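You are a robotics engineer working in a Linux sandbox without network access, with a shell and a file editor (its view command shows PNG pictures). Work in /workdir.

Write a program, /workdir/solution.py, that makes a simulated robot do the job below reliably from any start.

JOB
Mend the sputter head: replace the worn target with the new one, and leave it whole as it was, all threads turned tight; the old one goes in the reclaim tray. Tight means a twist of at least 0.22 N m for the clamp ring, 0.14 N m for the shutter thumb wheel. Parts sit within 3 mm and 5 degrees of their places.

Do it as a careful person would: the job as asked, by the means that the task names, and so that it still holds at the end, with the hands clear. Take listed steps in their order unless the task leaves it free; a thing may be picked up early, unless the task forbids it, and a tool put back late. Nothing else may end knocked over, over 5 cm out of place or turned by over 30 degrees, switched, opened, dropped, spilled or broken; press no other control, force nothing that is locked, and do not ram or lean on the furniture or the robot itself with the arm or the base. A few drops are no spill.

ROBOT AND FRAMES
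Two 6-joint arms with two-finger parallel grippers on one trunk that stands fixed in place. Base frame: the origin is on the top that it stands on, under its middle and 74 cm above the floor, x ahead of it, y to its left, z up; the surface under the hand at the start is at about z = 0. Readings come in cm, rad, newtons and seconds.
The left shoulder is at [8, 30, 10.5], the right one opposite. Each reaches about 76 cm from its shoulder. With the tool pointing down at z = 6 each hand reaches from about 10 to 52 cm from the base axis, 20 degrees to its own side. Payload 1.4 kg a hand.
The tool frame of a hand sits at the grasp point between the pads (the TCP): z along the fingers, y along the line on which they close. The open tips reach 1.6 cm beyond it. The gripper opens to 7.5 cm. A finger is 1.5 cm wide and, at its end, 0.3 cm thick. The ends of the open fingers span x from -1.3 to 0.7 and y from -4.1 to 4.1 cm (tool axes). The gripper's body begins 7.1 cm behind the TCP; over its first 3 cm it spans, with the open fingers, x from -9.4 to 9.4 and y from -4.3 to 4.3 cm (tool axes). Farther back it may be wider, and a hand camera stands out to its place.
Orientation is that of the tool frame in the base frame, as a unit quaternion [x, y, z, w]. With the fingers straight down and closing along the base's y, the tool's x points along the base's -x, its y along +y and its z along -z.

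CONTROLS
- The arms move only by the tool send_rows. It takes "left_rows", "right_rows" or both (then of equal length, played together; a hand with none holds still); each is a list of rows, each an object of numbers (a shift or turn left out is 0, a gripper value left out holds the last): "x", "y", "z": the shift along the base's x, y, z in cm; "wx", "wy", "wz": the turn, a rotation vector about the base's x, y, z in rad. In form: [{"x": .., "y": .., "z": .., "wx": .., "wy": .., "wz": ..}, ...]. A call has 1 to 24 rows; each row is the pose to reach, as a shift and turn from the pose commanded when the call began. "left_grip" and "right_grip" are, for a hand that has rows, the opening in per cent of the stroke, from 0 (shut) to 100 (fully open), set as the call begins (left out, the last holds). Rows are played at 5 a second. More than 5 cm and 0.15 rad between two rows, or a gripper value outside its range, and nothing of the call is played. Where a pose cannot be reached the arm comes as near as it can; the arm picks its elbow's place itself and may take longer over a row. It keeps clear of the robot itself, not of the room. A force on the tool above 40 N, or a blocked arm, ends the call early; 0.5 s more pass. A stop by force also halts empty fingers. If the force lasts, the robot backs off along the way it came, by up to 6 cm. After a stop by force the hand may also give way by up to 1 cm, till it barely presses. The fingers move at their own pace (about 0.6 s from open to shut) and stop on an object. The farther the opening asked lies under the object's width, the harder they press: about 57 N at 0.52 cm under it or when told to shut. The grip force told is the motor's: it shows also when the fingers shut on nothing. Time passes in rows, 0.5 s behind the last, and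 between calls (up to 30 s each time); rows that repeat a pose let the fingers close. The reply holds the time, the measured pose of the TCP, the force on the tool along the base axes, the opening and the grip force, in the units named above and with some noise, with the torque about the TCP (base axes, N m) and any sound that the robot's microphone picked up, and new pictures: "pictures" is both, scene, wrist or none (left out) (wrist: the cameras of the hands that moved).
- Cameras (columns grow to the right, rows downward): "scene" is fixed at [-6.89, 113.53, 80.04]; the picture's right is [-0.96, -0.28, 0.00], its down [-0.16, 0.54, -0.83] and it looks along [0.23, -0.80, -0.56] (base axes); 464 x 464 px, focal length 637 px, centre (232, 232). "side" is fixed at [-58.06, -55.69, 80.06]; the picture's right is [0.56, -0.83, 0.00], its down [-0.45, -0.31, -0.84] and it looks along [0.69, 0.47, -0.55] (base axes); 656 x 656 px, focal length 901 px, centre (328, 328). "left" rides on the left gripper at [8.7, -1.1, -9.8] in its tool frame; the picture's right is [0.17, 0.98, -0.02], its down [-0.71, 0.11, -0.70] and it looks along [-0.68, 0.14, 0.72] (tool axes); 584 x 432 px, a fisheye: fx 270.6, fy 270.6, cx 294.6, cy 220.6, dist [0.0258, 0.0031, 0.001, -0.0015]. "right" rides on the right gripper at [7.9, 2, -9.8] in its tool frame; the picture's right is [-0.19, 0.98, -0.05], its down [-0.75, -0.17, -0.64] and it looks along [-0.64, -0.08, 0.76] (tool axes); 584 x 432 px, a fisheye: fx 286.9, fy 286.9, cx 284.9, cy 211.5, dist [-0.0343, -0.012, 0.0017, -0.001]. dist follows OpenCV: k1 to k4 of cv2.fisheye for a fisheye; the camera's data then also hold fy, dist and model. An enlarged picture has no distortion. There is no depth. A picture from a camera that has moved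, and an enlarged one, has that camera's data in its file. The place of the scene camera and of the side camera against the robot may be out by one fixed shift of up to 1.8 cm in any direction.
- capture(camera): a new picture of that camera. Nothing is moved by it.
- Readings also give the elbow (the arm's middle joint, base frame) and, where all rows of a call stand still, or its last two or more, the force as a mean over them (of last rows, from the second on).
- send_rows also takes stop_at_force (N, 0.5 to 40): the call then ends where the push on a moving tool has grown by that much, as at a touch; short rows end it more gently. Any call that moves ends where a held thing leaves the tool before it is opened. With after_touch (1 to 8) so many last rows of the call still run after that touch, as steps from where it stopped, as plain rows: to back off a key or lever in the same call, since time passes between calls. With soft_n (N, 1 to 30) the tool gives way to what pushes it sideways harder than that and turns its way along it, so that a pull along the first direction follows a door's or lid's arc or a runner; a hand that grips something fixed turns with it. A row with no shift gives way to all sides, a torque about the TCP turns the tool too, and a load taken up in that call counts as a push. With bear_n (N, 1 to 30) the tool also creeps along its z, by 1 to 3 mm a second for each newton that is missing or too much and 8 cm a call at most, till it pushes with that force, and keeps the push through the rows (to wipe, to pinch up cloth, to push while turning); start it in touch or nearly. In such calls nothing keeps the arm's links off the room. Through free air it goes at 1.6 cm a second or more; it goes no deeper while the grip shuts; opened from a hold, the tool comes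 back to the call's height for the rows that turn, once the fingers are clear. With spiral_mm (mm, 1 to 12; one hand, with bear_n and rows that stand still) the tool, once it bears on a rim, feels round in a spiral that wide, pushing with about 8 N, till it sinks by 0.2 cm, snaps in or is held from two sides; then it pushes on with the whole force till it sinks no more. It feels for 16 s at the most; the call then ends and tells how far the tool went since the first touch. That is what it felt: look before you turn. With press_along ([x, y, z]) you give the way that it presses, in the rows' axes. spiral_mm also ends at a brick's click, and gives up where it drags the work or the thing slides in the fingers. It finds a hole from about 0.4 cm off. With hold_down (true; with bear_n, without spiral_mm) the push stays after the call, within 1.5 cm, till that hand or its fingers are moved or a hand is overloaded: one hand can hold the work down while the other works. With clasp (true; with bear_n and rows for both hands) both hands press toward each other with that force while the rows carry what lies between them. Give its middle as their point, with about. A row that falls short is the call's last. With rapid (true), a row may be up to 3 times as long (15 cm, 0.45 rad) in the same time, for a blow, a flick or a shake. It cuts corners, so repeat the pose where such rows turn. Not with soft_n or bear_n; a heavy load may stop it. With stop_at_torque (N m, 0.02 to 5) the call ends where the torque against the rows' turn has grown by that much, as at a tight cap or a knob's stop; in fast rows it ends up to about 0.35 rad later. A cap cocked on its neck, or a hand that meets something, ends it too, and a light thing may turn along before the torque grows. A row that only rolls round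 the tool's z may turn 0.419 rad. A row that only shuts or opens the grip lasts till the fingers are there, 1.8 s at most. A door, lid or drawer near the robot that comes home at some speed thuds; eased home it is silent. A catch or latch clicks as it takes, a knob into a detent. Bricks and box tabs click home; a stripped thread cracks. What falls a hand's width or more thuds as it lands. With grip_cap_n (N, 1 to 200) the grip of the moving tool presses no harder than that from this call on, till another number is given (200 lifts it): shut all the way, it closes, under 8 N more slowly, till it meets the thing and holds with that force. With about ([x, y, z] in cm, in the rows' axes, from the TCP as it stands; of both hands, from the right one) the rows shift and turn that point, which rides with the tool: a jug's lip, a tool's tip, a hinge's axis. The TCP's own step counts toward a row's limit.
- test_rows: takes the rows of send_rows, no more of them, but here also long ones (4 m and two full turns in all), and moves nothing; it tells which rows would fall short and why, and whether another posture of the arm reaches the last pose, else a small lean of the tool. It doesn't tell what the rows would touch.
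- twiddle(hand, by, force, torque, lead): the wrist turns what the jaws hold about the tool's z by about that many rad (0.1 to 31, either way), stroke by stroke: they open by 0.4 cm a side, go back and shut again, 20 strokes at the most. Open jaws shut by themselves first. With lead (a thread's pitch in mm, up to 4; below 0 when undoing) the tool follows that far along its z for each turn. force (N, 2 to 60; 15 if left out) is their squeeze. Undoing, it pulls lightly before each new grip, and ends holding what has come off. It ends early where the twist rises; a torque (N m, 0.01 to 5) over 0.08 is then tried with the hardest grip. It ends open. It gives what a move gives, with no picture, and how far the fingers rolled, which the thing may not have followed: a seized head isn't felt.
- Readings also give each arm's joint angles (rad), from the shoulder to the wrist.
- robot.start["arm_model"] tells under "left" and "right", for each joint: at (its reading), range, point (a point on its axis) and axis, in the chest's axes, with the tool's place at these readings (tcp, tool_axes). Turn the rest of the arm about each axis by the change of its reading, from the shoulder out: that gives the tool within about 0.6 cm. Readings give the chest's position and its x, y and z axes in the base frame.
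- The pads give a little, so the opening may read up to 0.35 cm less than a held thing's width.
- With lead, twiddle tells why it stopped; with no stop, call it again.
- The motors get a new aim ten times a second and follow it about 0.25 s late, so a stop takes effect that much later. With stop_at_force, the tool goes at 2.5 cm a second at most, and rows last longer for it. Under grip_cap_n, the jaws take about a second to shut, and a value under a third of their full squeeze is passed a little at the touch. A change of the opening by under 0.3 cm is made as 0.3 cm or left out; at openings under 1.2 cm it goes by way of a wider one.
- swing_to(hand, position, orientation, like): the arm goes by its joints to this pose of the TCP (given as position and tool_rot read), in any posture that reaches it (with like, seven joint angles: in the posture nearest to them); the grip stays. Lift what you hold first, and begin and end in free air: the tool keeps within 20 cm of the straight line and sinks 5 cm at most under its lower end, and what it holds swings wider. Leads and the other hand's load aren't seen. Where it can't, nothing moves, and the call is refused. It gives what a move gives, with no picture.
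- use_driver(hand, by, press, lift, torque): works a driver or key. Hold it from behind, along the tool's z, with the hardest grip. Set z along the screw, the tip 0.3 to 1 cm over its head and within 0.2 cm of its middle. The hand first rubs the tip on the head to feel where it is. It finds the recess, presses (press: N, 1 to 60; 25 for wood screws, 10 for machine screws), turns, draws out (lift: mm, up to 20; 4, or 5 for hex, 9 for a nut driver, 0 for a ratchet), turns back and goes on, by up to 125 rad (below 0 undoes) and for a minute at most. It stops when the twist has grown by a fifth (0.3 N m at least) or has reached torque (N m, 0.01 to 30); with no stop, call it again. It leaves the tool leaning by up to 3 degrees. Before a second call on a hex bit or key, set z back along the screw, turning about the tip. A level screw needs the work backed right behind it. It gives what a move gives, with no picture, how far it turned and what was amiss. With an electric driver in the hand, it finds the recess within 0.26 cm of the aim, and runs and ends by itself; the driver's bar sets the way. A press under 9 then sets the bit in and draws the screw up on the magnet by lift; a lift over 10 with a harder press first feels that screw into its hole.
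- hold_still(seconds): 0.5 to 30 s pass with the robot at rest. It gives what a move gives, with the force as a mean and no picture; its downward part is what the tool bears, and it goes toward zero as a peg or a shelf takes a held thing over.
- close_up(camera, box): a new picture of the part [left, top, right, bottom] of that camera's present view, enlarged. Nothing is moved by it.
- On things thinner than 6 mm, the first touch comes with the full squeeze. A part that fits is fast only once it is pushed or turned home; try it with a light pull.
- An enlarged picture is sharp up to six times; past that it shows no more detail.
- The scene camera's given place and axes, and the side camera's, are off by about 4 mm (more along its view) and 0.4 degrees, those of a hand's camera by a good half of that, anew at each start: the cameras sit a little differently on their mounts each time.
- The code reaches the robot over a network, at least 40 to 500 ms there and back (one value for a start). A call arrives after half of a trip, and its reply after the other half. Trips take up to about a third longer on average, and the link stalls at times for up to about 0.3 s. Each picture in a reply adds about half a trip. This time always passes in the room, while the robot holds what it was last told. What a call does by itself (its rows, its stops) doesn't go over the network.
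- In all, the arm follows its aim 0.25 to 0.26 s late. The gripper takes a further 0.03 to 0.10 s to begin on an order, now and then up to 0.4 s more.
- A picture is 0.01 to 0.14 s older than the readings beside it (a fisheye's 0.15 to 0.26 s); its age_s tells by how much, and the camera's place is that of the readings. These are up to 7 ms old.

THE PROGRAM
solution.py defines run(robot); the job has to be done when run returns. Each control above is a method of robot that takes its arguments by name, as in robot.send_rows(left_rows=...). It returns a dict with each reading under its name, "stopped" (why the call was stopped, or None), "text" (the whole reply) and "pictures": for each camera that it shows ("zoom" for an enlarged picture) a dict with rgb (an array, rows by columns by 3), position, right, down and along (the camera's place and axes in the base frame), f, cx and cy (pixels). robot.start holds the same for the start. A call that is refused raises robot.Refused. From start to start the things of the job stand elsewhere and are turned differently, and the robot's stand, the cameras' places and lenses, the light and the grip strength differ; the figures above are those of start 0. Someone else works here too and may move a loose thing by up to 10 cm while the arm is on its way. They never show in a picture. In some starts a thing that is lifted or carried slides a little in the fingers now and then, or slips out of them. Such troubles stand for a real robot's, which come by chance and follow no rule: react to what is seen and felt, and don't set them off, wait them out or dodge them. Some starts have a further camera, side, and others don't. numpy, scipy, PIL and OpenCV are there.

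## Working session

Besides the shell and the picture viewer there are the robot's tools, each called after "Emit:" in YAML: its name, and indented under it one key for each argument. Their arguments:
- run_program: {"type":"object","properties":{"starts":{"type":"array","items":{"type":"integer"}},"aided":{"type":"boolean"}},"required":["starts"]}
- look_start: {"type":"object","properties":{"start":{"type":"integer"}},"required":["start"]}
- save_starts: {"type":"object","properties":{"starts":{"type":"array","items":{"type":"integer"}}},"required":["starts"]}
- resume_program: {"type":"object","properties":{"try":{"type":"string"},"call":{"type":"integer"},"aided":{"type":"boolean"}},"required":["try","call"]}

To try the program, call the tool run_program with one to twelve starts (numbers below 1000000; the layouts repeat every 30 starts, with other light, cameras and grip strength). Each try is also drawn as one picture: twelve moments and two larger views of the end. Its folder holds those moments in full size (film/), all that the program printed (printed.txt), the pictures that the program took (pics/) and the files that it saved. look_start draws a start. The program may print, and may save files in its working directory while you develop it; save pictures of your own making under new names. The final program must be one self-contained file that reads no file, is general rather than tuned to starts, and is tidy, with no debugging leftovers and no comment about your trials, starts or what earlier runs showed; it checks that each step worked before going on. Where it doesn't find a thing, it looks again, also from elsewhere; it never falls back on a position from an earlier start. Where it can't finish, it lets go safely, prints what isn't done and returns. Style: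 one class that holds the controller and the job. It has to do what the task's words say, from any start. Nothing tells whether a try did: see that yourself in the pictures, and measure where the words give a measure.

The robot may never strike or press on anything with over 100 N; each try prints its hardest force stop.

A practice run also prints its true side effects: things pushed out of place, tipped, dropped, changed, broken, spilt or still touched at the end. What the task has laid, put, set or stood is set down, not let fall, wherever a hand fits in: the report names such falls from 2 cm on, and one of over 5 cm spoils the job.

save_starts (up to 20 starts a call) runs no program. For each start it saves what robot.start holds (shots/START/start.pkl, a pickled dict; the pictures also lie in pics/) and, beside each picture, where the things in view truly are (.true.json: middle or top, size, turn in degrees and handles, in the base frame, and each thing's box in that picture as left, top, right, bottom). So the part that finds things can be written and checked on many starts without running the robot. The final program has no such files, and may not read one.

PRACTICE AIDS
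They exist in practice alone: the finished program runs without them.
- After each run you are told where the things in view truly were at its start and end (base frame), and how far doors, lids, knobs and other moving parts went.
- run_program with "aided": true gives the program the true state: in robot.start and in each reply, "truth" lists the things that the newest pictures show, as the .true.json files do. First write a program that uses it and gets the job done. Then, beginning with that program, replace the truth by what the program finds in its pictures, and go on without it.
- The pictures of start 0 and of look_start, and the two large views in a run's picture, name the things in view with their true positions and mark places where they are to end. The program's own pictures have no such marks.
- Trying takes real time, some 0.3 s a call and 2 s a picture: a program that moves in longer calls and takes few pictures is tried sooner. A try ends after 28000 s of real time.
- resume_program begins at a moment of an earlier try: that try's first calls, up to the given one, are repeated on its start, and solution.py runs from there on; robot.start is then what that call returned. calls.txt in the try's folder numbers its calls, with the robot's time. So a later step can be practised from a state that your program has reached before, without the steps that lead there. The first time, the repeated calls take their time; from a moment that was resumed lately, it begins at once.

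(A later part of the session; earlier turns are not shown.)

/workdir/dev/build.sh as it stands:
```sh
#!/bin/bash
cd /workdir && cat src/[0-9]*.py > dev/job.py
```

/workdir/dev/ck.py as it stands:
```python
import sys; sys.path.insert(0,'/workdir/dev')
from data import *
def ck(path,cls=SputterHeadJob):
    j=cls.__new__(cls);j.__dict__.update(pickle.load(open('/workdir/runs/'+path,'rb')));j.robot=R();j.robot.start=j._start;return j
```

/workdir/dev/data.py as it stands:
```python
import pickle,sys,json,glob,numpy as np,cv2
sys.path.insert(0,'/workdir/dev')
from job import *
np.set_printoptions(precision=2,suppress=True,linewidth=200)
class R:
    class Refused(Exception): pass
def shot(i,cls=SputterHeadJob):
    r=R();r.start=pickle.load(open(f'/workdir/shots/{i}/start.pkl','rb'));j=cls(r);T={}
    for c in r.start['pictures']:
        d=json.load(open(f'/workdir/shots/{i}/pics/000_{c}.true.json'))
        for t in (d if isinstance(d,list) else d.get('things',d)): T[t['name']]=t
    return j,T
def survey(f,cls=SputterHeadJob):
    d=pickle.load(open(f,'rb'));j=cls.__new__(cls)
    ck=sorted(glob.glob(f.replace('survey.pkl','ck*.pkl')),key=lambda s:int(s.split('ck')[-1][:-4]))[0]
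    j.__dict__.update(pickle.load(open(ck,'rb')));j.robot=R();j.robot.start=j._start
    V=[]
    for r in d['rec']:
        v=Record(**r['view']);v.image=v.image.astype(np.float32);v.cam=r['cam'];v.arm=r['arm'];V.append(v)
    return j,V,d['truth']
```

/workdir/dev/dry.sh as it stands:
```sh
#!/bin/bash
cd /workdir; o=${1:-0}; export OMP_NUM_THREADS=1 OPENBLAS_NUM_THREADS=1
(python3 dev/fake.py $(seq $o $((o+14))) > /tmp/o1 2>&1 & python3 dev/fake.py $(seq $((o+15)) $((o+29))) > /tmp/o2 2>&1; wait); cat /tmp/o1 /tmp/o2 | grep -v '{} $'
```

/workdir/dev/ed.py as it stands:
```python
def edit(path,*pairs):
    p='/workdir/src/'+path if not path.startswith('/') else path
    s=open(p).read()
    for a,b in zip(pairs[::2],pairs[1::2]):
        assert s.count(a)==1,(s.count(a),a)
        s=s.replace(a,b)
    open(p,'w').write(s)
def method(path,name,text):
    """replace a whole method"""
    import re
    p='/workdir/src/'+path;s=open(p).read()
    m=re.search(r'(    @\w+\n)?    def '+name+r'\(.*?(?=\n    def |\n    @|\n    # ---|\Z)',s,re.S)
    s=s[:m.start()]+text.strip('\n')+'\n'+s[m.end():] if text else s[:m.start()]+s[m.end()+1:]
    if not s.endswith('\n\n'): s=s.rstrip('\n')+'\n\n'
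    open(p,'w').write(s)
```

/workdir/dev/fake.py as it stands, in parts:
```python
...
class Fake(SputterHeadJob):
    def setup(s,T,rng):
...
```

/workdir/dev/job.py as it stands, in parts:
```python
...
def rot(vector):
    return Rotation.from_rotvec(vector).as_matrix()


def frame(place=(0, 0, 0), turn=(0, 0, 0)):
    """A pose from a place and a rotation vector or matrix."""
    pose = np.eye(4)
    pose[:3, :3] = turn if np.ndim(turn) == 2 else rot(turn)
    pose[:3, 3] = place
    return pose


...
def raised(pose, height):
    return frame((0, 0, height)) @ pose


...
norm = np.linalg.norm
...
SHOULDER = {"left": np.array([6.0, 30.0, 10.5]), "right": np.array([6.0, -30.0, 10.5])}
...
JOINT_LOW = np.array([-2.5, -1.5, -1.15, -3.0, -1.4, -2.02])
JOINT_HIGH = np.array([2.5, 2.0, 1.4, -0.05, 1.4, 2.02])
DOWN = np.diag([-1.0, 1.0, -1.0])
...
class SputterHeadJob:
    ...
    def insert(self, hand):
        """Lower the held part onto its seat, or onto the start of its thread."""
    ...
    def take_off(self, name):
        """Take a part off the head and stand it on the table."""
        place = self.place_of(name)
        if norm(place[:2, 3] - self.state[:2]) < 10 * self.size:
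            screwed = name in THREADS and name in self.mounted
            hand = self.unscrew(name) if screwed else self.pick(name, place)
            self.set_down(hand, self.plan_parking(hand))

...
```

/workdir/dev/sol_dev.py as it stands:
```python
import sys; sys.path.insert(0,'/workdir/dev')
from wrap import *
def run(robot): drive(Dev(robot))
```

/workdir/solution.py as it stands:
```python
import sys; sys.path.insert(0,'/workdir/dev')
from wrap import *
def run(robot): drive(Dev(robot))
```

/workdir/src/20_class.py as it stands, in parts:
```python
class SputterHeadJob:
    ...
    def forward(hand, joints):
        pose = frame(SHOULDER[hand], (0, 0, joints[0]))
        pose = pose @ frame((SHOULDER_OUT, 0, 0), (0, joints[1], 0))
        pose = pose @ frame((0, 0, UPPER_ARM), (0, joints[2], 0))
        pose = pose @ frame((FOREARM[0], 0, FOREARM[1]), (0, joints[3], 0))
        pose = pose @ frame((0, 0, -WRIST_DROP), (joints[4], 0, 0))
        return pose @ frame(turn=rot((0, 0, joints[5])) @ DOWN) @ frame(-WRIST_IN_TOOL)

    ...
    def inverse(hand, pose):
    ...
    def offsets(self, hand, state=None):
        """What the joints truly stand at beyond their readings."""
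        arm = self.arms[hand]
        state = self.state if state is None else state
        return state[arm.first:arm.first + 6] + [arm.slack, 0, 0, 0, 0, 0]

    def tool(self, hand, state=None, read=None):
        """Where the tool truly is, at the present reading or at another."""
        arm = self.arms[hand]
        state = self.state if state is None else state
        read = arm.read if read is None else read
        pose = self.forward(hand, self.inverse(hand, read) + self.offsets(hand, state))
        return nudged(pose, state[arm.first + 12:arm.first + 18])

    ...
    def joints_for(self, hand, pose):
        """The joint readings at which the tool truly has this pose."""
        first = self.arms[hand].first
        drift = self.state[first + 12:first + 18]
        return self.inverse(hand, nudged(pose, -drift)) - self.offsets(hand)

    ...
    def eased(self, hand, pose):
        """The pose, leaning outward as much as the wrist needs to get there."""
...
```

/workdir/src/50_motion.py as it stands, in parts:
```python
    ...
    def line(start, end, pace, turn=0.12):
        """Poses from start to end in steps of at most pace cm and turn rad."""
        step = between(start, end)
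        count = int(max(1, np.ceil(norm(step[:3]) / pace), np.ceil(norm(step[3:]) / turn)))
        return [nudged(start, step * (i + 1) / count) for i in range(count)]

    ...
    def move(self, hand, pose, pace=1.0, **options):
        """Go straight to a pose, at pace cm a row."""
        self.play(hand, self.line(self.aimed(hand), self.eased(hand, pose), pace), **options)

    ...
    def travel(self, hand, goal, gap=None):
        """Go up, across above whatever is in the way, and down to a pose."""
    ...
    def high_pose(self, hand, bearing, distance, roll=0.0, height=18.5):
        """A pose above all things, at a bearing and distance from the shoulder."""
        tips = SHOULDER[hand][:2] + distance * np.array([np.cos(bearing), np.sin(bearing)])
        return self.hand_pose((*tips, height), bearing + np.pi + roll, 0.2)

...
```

```bash
cd /workdir && bash dev/build.sh && cat > /tmp/t.py <<'E'
import sys; sys.path.insert(0,'/workdir/dev')
from ck import *
np.set_printoptions(precision=3,suppress=True,linewidth=200)
j=ck('026_start96/ck40.pkl')
class Stop(Exception): pass
calls=[]
def play(hand,poses,gap=None,**o):
    arm=j.arms[hand]
    if len(poses)<6:
        arm.gap=gap;return True
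    aims=[arm.aim]
    for pose in poses:
        joints=np.clip(j.joints_for(hand,j.eased(hand,pose)),JOINT_LOW,JOINT_HIGH)
        aims+=j.line(aims[-1],j.forward(hand,joints),4.5,.145)
    for i,a in enumerate(aims): print(i,a[:3,3],j.inverse(hand,a))
    raise Stop
j.play=play
try: j.take_off('thumb wheel')
except Stop: pass
print(j.offsets('left'))
import pickle
s=j._start
print(s['left_joint angles'], j.inverse('left',frame(s['left_position'],Rotation.from_quat(s['left_tool_rot']).as_matrix())))
E
python3 /tmp/t.py; grep -l "out of reach" runs/02[2-6]*/calls.log | xargs grep -h "out of reach" | cut -c1-400 | head -20
```

```text
0 [ 5.587 48.173 20.911] [ 1.567 -0.458  0.256 -0.05  -0.222 -1.311]
1 [ 5.587 48.173 20.911] [ 1.567 -0.458  0.256 -0.05  -0.222 -1.311]
2 [ 5.587 48.173 20.911] [ 1.567 -0.458  0.256 -0.05  -0.222 -1.311]
3 [ 6.068 48.182 20.659] [ 1.54  -0.456  0.265 -0.051 -0.223 -1.335]
4 [ 6.72  48.172 20.406] [ 1.503 -0.453  0.273 -0.05  -0.223 -1.358]
5 [ 7.651 48.116 20.154] [ 1.451 -0.452  0.282 -0.051 -0.224 -1.382]
6 [ 9.078 47.933 19.902] [ 1.372 -0.45   0.291 -0.051 -0.224 -1.406]
7 [10.277 47.645 19.776] [ 1.304 -0.45   0.295 -0.05  -0.225 -1.418]
8 [11.475 47.357 19.65 ] [ 1.236 -0.447  0.299 -0.051 -0.225 -1.431]
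9 [12.944 46.667 19.566] [ 1.146 -0.452  0.304 -0.048 -0.225 -1.439]
10 [14.413 45.977 19.482] [ 1.056 -0.451  0.307 -0.048 -0.225 -1.447]
11 [15.882 45.288 19.398] [ 0.968 -0.444  0.307 -0.05  -0.226 -1.455]
12 [17.226 43.726 19.348] [ 0.855 -0.461  0.317 -0.042 -0.226 -1.463]
13 [18.57  42.164 19.297] [ 0.738 -0.469  0.323 -0.038 -0.226 -1.465]
14 [19.913 40.602 19.247] [ 0.62  -0.469  0.325 -0.039 -0.225 -1.467]
15 [21.257 39.04  19.197] [ 0.504 -0.46   0.323 -0.044 -0.225 -1.47 ]
16 [22.601 37.478 19.147] [ 0.394 -0.443  0.316 -0.051 -0.227 -1.48 ]
17 [22.707 35.251 19.105] [ 0.275 -0.467  0.329 -0.038 -0.228 -1.49 ]
18 [22.812 33.025 19.063] [ 0.147 -0.482  0.338 -0.031 -0.227 -1.492]
19 [22.918 30.798 19.021] [ 0.015 -0.487  0.342 -0.029 -0.226 -1.489]
20 [23.024 28.571 18.979] [-0.117 -0.482  0.341 -0.033 -0.225 -1.487]
21 [23.13  26.345 18.937] [-0.242 -0.466  0.335 -0.041 -0.225 -1.491]
22 [23.235 24.118 18.895] [-0.358 -0.44   0.324 -0.051 -0.227 -1.505]
23 [22.243 22.469 18.832] [-0.464 -0.45   0.331 -0.046 -0.227 -1.512]
24 [21.252 20.819 18.769] [-0.572 -0.453  0.335 -0.044 -0.227 -1.516]
25 [20.26  19.169 18.706] [-0.679 -0.449  0.335 -0.046 -0.227 -1.522]
26 [19.268 17.519 18.643] [-0.783 -0.437  0.331 -0.051 -0.228 -1.53 ]
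27 [17.901 16.327 18.517] [-0.883 -0.439  0.337 -0.049 -0.229 -1.542]
28 [16.535 15.135 18.392] [-0.982 -0.434  0.339 -0.05  -0.229 -1.555]
29 [14.886 14.089 18.14 ] [-1.089 -0.43   0.347 -0.05  -0.23  -1.581]
30 [13.825 13.537 17.889] [-1.153 -0.429  0.356 -0.051 -0.231 -1.606]
31 [13.095 13.205 17.638] [-1.196 -0.425  0.363 -0.051 -0.232 -1.632]
32 [12.564 12.987 17.387] [-1.226 -0.421  0.371 -0.051 -0.233 -1.658]
33 [12.508 11.987 17.133] [-1.244 -0.367  0.347 -0.051 -0.235 -1.689]
34 [13.045  9.634 16.874] [-1.252 -0.243  0.271 -0.051 -0.238 -1.724]
35 [13.584  7.281 16.624] [-1.26  -0.144  0.202 -0.063 -0.239 -1.756]
36 [14.123  4.927 16.373] [-1.266 -0.046  0.124 -0.067 -0.24  -1.786]
37 [14.664  2.573 16.123] [-1.271  0.053  0.034 -0.061 -0.24  -1.816]
38 [15.205  0.218 15.874] [-1.276  0.15  -0.063 -0.051 -0.24  -1.845]
39 [15.205  0.218 15.874] [-1.276  0.15  -0.063 -0.051 -0.24  -1.845]
[-0.02   0.    -0.001  0.001  0.045  0.063]
[0.195, 0.08, 0.0, 1.73, 1.353, 1.566, 0.195] [-0.196  0.079  0.16  -0.217 -0.006  0.194]
#418 t=725.5 send_rows {'right_rows': 1} p=[8.71, -14.56, 14.66] F=[0.9, 1.2, -0.2] T=[0.18, 0.0, 0.0] gap=3.71/0.2 q6=-1.742 ['right hand out of reach, approached as far as the arm can: row 1 (row 1: joint 4 at its end (1 is at the shoulder); short by 0.5 cm and 0.017 rad)']
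#421 t=730.3 send_rows {'right_rows': 4} p=[8.66, -14.62, 14.91] F=[-0.4, -0.1, -1.6] T=[0.22, 0.03, 0.01] gap=3.71/0.1 q6=-1.733 ['right hand out of reach, approached as far as the arm can: row 2 (row 2: joint 4 at its end (1 is at the shoulder); short by 0.8 cm and 0.017 rad)']
#424 t=735.2 send_rows {'right_rows': 4} p=[8.62, -14.49, 15.56] F=[0.5, 1.5, 1.0] T=[0.25, -0.01, -0.03] gap=3.71/0.0 q6=-1.724 ['right hand out of reach, approached as far as the arm can: row 2 (row 2: joint 4 at its end (1 is at the shoulder); short by 0.8 cm and 0.017 rad)']
#427 t=740.1 send_rows {'right_rows': 4} p=[8.58, -14.48, 16.0] F=[0.3, 0.0, -1.4] T=[0.19, -0.04, -0.03] gap=3.71/0.0 q6=-1.714 ['right hand out of reach, approached as far as the arm can: row 2 (row 2: joint 4 at its end (1 is at the shoulder); short by 0.8 cm and 0.017 rad)']
#430 t=745.0 send_rows {'right_rows': 4} p=[8.55, -14.3, 16.51] F=[0.3, 0.7, -2.4] T=[0.25, -0.04, 0.02] gap=3.71/0.0 q6=-1.705 ['right hand out of reach, approached as far as the arm can: row 2 (row 2: joint 4 at its end (1 is at the shoulder); short by 0.8 cm and 0.017 rad)']
#433 t=749.9 send_rows {'right_rows': 4} p=[8.44, -14.2, 17.1] F=[0.1, -0.2, -1.6] T=[0.22, -0.04, -0.01] gap=3.71/0.0 q6=-1.695 ['right hand out of reach, approached as far as the arm can: row 2 (row 2: joint 4 at its end (1 is at the shoulder); short by 0.8 cm and 0.017 rad)']
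#268 t=480.2 send_rows {'left_grip': 56.01, 'left_rows': 23} p=[20.67, 32.85, 8.83] F=[1.0, 1.4, 3.9] T=[-0.02, 0.13, -0.05] gap=4.2/0.1 q6=-1.117 ["left hand out of reach, approached as far as the arm can: row 21 (row 21: the arm would meet the robot's body; short by 0.5 cm and 0.0 rad)"]
#277 t=501.0 send_rows {'left_grip': 55.97, 'left_rows': 18} p=[20.42, 33.31, 8.02] F=[0.0, 0.5, 1.1] T=[-0.01, 0.06, -0.02] gap=4.2/0.1 q6=-1.368 ["left hand out of reach, approached as far as the arm can: row 16 (row 16: the arm would meet the robot's body; short by 0.3 cm and 0.0 rad)"]
#286 t=521.6 send_rows {'left_grip': 55.95, 'left_rows': 17} p=[20.37, 33.17, 8.32] F=[0.3, -1.9, 1.9] T=[-0.04, 0.07, 0.04] gap=4.14/0.0 q6=-1.367 ["left hand out of reach, approached as far as the arm can: row 15 (row 15: the arm would meet the robot's body; short by 0.3 cm and 0.0 rad)"]
#44 t=86.8 send_rows {'left_rows': 5} p=[27.62, 30.21, 20.7] F=[-1.0, -1.2, -0.3] T=[-0.01, 0.01, 0.01] gap=7.5/0.1 q6=0.01 ['left hand out of reach, approached as far as the arm can: row 2 (row 2: joint 4 at its end (1 is at the shoulder); short by 1.2 cm and 0.07 rad)']
#51 t=97.4 send_rows {'left_rows': 5} p=[29.6, 28.48, 21.88] F=[-2.4, 0.6, -2.9] T=[0.03, -0.16, 0.06] gap=7.5/0.1 q6=0.024 ['left hand out of reach, approached as far as the arm can: row 2 (row 2: joint 4 at its end (1 is at the shoulder); short by 0.3 cm and 0.017 rad)']
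#42 t=81.3 send_rows {'left_grip': 51.59, 'left_rows': 24} p=[23.06, 31.79, 18.99] F=[1.8, 1.4, 2.1] T=[0.0, 0.08, 0.04] gap=3.91/0.1 q6=-1.48 ['left hand out of reach, approached as far as the arm can: row 19 (row 19: joint 4 at its end (1 is at the shoulder); short by 1.1 cm and 0.07 rad)']
```

```bash
cd /workdir && python3 - <<'E'
import sys; sys.path.insert(0,'dev')
from ed import *
method('50_motion.py','sweep','''
    def sweep(self, hand, start, end):
        """Poses along the line between two, kept off the arm's own base and within its roll."""
        base, ends, poses = SHOULDER[hand], [], []
        for pose in (start, end):
            x, y, z = pose[:3, 3] - base
            turn = Rotation.from_matrix(rot((0, 0, -np.arctan2(y, x))) @ pose[:3, :3] @ DOWN)
            ends.append(np.r_[np.hypot(x, y), z, np.arctan2(y, x), turn.as_euler("YXZ")])
        radii, change = np.array(ends)[:, 0], ends[1] - ends[0]
        length = norm(change[:3] * (1, 1, radii.mean()))
        for done in np.linspace(0, 1, int(max(length / 2.5, norm(change[3:]) / 0.13)) + 2):
            shares = np.array([1 - done, done])
            _, z, bearing, *angles = shares @ ends
            chord = np.sinc(change[2] / np.pi) / (shares / radii @ np.sinc(shares * change[2] / np.pi))
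            turn = Rotation.from_euler("YXZ", angles).as_matrix() @ DOWN
            poses.append(frame(base, (0, 0, bearing))
                         @ frame((max(chord, shares @ radii.clip(0, 18)), 0, z), turn))
        return poses
''')
E
bash dev/build.sh && python3 /tmp/t.py | head -50 && bash dev/dry.sh 0
```

```text
0 [ 5.587 48.173 20.911] [ 1.567 -0.458  0.256 -0.05  -0.222 -1.311]
1 [ 5.587 48.173 20.911] [ 1.567 -0.458  0.256 -0.05  -0.222 -1.311]
2 [ 5.587 48.173 20.911] [ 1.567 -0.458  0.256 -0.05  -0.222 -1.311]
3 [ 7.394 48.127 20.737] [ 1.467 -0.456  0.261 -0.05  -0.223 -1.327]
4 [ 9.187 47.902 20.563] [ 1.367 -0.456  0.268 -0.051 -0.223 -1.344]
5 [10.949 47.5   20.389] [ 1.267 -0.453  0.273 -0.05  -0.223 -1.36 ]
6 [12.663 46.925 20.215] [ 1.167 -0.453  0.28  -0.051 -0.224 -1.377]
7 [14.312 46.183 20.041] [ 1.067 -0.45   0.285 -0.05  -0.224 -1.393]
8 [15.879 45.28  19.867] [ 0.968 -0.45   0.292 -0.051 -0.225 -1.41 ]
9 [17.349 44.226 19.694] [ 0.868 -0.448  0.297 -0.051 -0.225 -1.427]
10 [18.707 43.031 19.52 ] [ 0.769 -0.446  0.303 -0.051 -0.226 -1.444]
11 [19.941 41.707 19.346] [ 0.669 -0.444  0.308 -0.05  -0.226 -1.461]
12 [21.036 40.267 19.173] [ 0.57  -0.443  0.315 -0.051 -0.226 -1.477]
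13 [21.984 38.725 18.999] [ 0.47  -0.441  0.32  -0.051 -0.227 -1.495]
14 [22.773 37.096 18.825] [ 0.371 -0.439  0.326 -0.051 -0.228 -1.512]
15 [23.398 35.396 18.652] [ 0.272 -0.437  0.331 -0.051 -0.228 -1.529]
16 [23.85  33.643 18.478] [ 0.173 -0.435  0.337 -0.05  -0.229 -1.547]
17 [24.127 31.853 18.305] [ 0.074 -0.432  0.342 -0.05  -0.229 -1.564]
18 [24.224 30.045 18.132] [-0.025 -0.43   0.347 -0.05  -0.23  -1.582]
19 [24.141 28.235 17.959] [-0.123 -0.43   0.354 -0.051 -0.23  -1.599]
20 [23.879 26.442 17.786] [-0.222 -0.427  0.359 -0.051 -0.231 -1.617]
21 [23.44  24.684 17.612] [-0.321 -0.425  0.364 -0.051 -0.232 -1.635]
22 [22.828 22.978 17.439] [-0.419 -0.422  0.37  -0.051 -0.232 -1.653]
23 [22.05  21.341 17.266] [-0.518 -0.42   0.375 -0.051 -0.233 -1.671]
24 [21.114 19.789 17.093] [-0.616 -0.417  0.38  -0.05  -0.234 -1.689]
25 [20.027 18.337 16.92 ] [-0.714 -0.414  0.385 -0.05  -0.234 -1.707]
26 [18.802 17.    16.747] [-0.813 -0.411  0.39  -0.05  -0.235 -1.725]
27 [17.45  15.792 16.575] [-0.911 -0.409  0.395 -0.05  -0.235 -1.744]
28 [15.985 14.723 16.402] [-1.009 -0.408  0.401 -0.051 -0.236 -1.762]
29 [14.42  13.805 16.23 ] [-1.107 -0.405  0.406 -0.051 -0.236 -1.78 ]
30 [12.772 13.047 16.057] [-1.205 -0.401  0.411 -0.051 -0.237 -1.799]
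31 [13.583  8.771 15.996] [-1.238 -0.221  0.29  -0.088 -0.238 -1.804]
32 [14.394  4.495 15.935] [-1.26  -0.038  0.134 -0.088 -0.239 -1.821]
33 [15.205  0.218 15.874] [-1.276  0.15  -0.063 -0.051 -0.24  -1.845]
34 [15.205  0.218 15.874] [-1.276  0.15  -0.063 -0.051 -0.24  -1.845]
[-0.02   0.    -0.001  0.001  0.045  0.063]
[0.195, 0.08, 0.0, 1.73, 1.353, 1.566, 0.195] [-0.196  0.079  0.16  -0.217 -0.006  0.194]
0 llllllllllllll 8s {'base': (1.12, 'tak.clamp'), 'leaf': (2.43, 'survey')} 
1 llllrllrrlllll 9s {'base': (1.15, 'put.new'), 'leaf': (1.12, 'survey')} 
2 llllllllllllll 8s {'leaf': (0.59, 'survey')} 
6 llllllllllllll 9s {'leaf': (2.01, 'survey')} 
7 rrrrrrlrrrrrrr 8s {'base': (0.92, 'put.thumb')} 
9 llllllllllllll 8s {'leaf': (1.47, 'tak.clamp')} 
12 llllllllllllll 8s {'leaf': (1.91, 'survey')} 
13 llllllllllllll 8s {'span': (1.38, 'tak.thumb')} 
14 rrrrrrrrrrrrrr 8s {'base': (1.09, 'tak.friction'), 'leaf': (1.63, 'survey')} 
17 rrrrrrllrrrrrr 8s {'leaf': (1.79, 'survey')} 
18 rrrrrrrrrrrrrr 8s {'leaf': (1.73, 'survey')} 
19 llllllllllllll 9s {'leaf': (2.02, 'put.friction')} 
21 llllllllllrlll 9s {'base': (0.53, 'put.new'), 'merit': (0.21, 'put.new'), 'lean': (-0.22, 'put.new')} 
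22 lllllrllllllll 9s {'leaf': (2.19, 'put.new')} 
23 llllllllllllll 8s {'base': (0.97, 'tak.clamp'), 'leaf': (0.13, 'survey')} 
24 llllllllllllll 8s {'leaf': (1.74, 'survey')} 
26 lllllllrrrllll 8s {'lean': (-0.3, 'put.new')} 
29 llllllllllllll 8s {'lean': (-0.02, 'put.new')} 
```

```bash
cd /workdir && python3 - <<'E'
import sys; sys.path.insert(0,'dev')
from ed import *
method('50_motion.py','sweep','''
    @staticmethod
    def sweep(hand, start, end):
        """Poses along the line between two, kept ahead of the arm's base and within its roll."""
        base, ends, poses = SHOULDER[hand], [], []
        for pose in (start, end):
            x, y, z = pose[:3, 3] - base
            turn = Rotation.from_matrix(rot((0, 0, -np.arctan2(y, x))) @ pose[:3, :3] @ DOWN)
            ends.append(np.r_[np.hypot(x, y), np.arctan2(y, x), z, turn.as_euler("YXZ")])
        (radii, bearings, *_), change = np.transpose(ends), ends[1] - ends[0]
        shares, swing = np.linspace((1, 0), (0, 1), 400), change[1] / np.pi
        chord = np.sinc(swing) / (shares / radii * np.sinc(shares * swing)).sum(1)
        track = np.maximum(chord, shares @ radii.clip(0, 18)) * np.exp(1j * shares @ bearings)
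        run = np.r_[0, np.cumsum(np.hypot(abs(np.diff(track)), change[2] / 400) + 1e-6)]
        for done in np.linspace(0, 1, int(max(run[-1] / 2.5, norm(change[3:]) / 0.13)) + 2):
            out = np.interp(done * run[-1], run, track)
            z, *angles = (ends[0] + done * change)[2:]
            turn = Rotation.from_euler("YXZ", angles).as_matrix() @ DOWN
            poses.append(frame(base, (0, 0, np.angle(out))) @ frame((abs(out), 0, z), turn))
        return poses
''')
E
bash dev/build.sh && python3 /tmp/t.py | sed -n '1p;10p;20p;26,44p' && bash dev/dry.sh 0
```

```text
0 [ 5.587 48.173 20.911] [ 1.567 -0.458  0.256 -0.05  -0.222 -1.311]
9 [13.956 46.313 20.232] [ 1.088 -0.454  0.28  -0.05  -0.224 -1.375]
19 [22.462 37.688 19.263] [ 0.407 -0.445  0.312 -0.05  -0.226 -1.469]
25 [24.173 30.531 18.682] [ 0.    -0.438  0.331 -0.05  -0.228 -1.526]
26 [24.211 29.294 18.585] [-0.067 -0.436  0.333 -0.051 -0.228 -1.536]
27 [24.081 28.064 18.488] [-0.135 -0.436  0.337 -0.05  -0.229 -1.546]
28 [23.952 26.834 18.392] [-0.202 -0.433  0.339 -0.05  -0.229 -1.555]
29 [23.657 25.633 18.295] [-0.27  -0.433  0.343 -0.05  -0.229 -1.565]
30 [23.361 24.432 18.198] [-0.338 -0.431  0.345 -0.05  -0.23  -1.575]
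31 [22.906 23.282 18.102] [-0.405 -0.432  0.349 -0.05  -0.23  -1.585]
32 [22.451 22.131 18.005] [-0.473 -0.43   0.352 -0.051 -0.23  -1.595]
33 [21.845 21.053 17.909] [-0.54  -0.43   0.356 -0.051 -0.231 -1.604]
34 [21.238 19.975 17.812] [-0.608 -0.427  0.358 -0.051 -0.231 -1.614]
35 [20.491 18.989 17.716] [-0.675 -0.427  0.362 -0.05  -0.231 -1.624]
36 [19.745 18.003 17.619] [-0.743 -0.424  0.364 -0.051 -0.232 -1.634]
37 [18.871 17.127 17.522] [-0.81  -0.424  0.367 -0.05  -0.232 -1.644]
38 [17.998 16.252 17.426] [-0.877 -0.421  0.369 -0.051 -0.232 -1.654]
39 [17.014 15.502 17.329] [-0.945 -0.421  0.373 -0.05  -0.233 -1.664]
40 [16.03  14.752 17.233] [-1.012 -0.418  0.375 -0.051 -0.233 -1.674]
41 [14.954 14.142 17.136] [-1.079 -0.418  0.379 -0.05  -0.233 -1.684]
42 [13.878 13.533 17.04 ] [-1.146 -0.415  0.381 -0.05  -0.234 -1.694]
43 [12.472 12.107 16.844] [-1.242 -0.369  0.36  -0.05  -0.236 -1.719]
0 llllllllllllll 8s {'base': (1.12, 'tak.clamp'), 'leaf': (2.43, 'survey')} 
1 llllrllrrlllll 9s {'base': (1.15, 'put.new'), 'leaf': (1.12, 'survey')} 
2 llllllllllllll 8s {'leaf': (0.59, 'survey')} 
6 llllllllllllll 8s {'leaf': (2.01, 'survey')} 
7 rrrrrrlrrrrrrr 7s {'base': (0.92, 'put.thumb')} 
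9 llllllllllllll 8s {'leaf': (1.47, 'tak.clamp')} 
12 llllllllllllll 8s {'leaf': (1.91, 'survey')} 
13 llllllllllllll 8s {'span': (1.38, 'tak.thumb')} 
14 rrrrrrrrrrrrrr 8s {'base': (1.09, 'tak.friction'), 'leaf': (1.63, 'survey')} 
17 rrrrrrllrrrrrr 7s {'leaf': (1.79, 'survey')} 
18 rrrrrrrrrrrrrr 7s {'leaf': (1.88, 'survey')} 
19 llllllllllllll 8s {'leaf': (2.02, 'put.friction')} 
21 llllllllllrlll 9s {'base': (0.53, 'put.new'), 'merit': (0.21, 'put.new'), 'lean': (-0.22, 'put.new')} 
22 lllllrllllllll 8s {'leaf': (2.19, 'put.new')} 
23 llllllllllllll 8s {'base': (0.97, 'tak.clamp'), 'leaf': (0.13, 'survey')} 
24 llllllllllllll 8s {'leaf': (1.74, 'survey')} 
26 lllllllrrrllll 8s {'lean': (-0.3, 'put.new')} 
29 llllllllllllll 8s {'lean': (-0.02, 'put.new')} 
```

```bash
cd /workdir && cat > /tmp/t2.py <<'E'
import sys; sys.path.insert(0,'/workdir/dev')
from fake import *
for i in (23,2,1):
    j,T=shot(i,Fake);j.setup(T,np.random.default_rng(i))
    vals=[]
    j.mark=lambda k,v: vals.append(round(float(v),1)) if k=='leaf' else None
    for h in HANDS:
        vals.clear();j.play(h,[j.tool(h)]);j.move(h,raised(j.tool(h),6),2);s=np.sign(SHOULDER[h][1]);j.travel(h,j.high_pose(h,0,19,-1.2*s),OPEN);print(i,h,vals)
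E
python3 /tmp/t2.py; cp dev/sol_dev.py solution.py
```

```text
23 left [6.8, 6.8, 6.9, 6.9, 6.9, 6.9, 7.8, 9.7, 11.0, 12.0, 12.9, 15.1, 17.4, 19.4, 21.0, 21.0]
23 right [-0.0, 0.1, 1.1, 2.5, 2.5, 2.5, 3.9, 5.2, 6.2, 7.0, 7.7, 8.8, 10.5, 12.5, 14.0, 15.3, 15.3]
2 left [-0.2, 0.6, 1.8, 3.1, 3.1, 3.1, 5.3, 6.7, 7.6, 8.7, 10.1, 11.9, 13.9, 16.1, 17.7, 19.2, 19.2]
2 right [8.1, 8.2, 8.2, 8.2, 8.2, 8.2, 7.5, 6.9, 8.6, 9.7, 11.0, 11.8, 12.5, 13.4, 15.6, 16.6, 16.6]
1 left [-0.3, 1.1, 2.6, 4.1, 4.1, 4.1, 4.0, 4.1, 4.4, 4.7, 5.2, 5.7, 6.3, 6.5, 6.7, 6.9, 7.2, 7.4, 7.4]
1 right [31.9, 31.8, 31.7, 31.6, 31.6, 31.6, 31.2, 30.8, 30.4, 29.0, 27.8, 26.6, 25.9, 27.2, 28.0, 28.7, 28.7]
```

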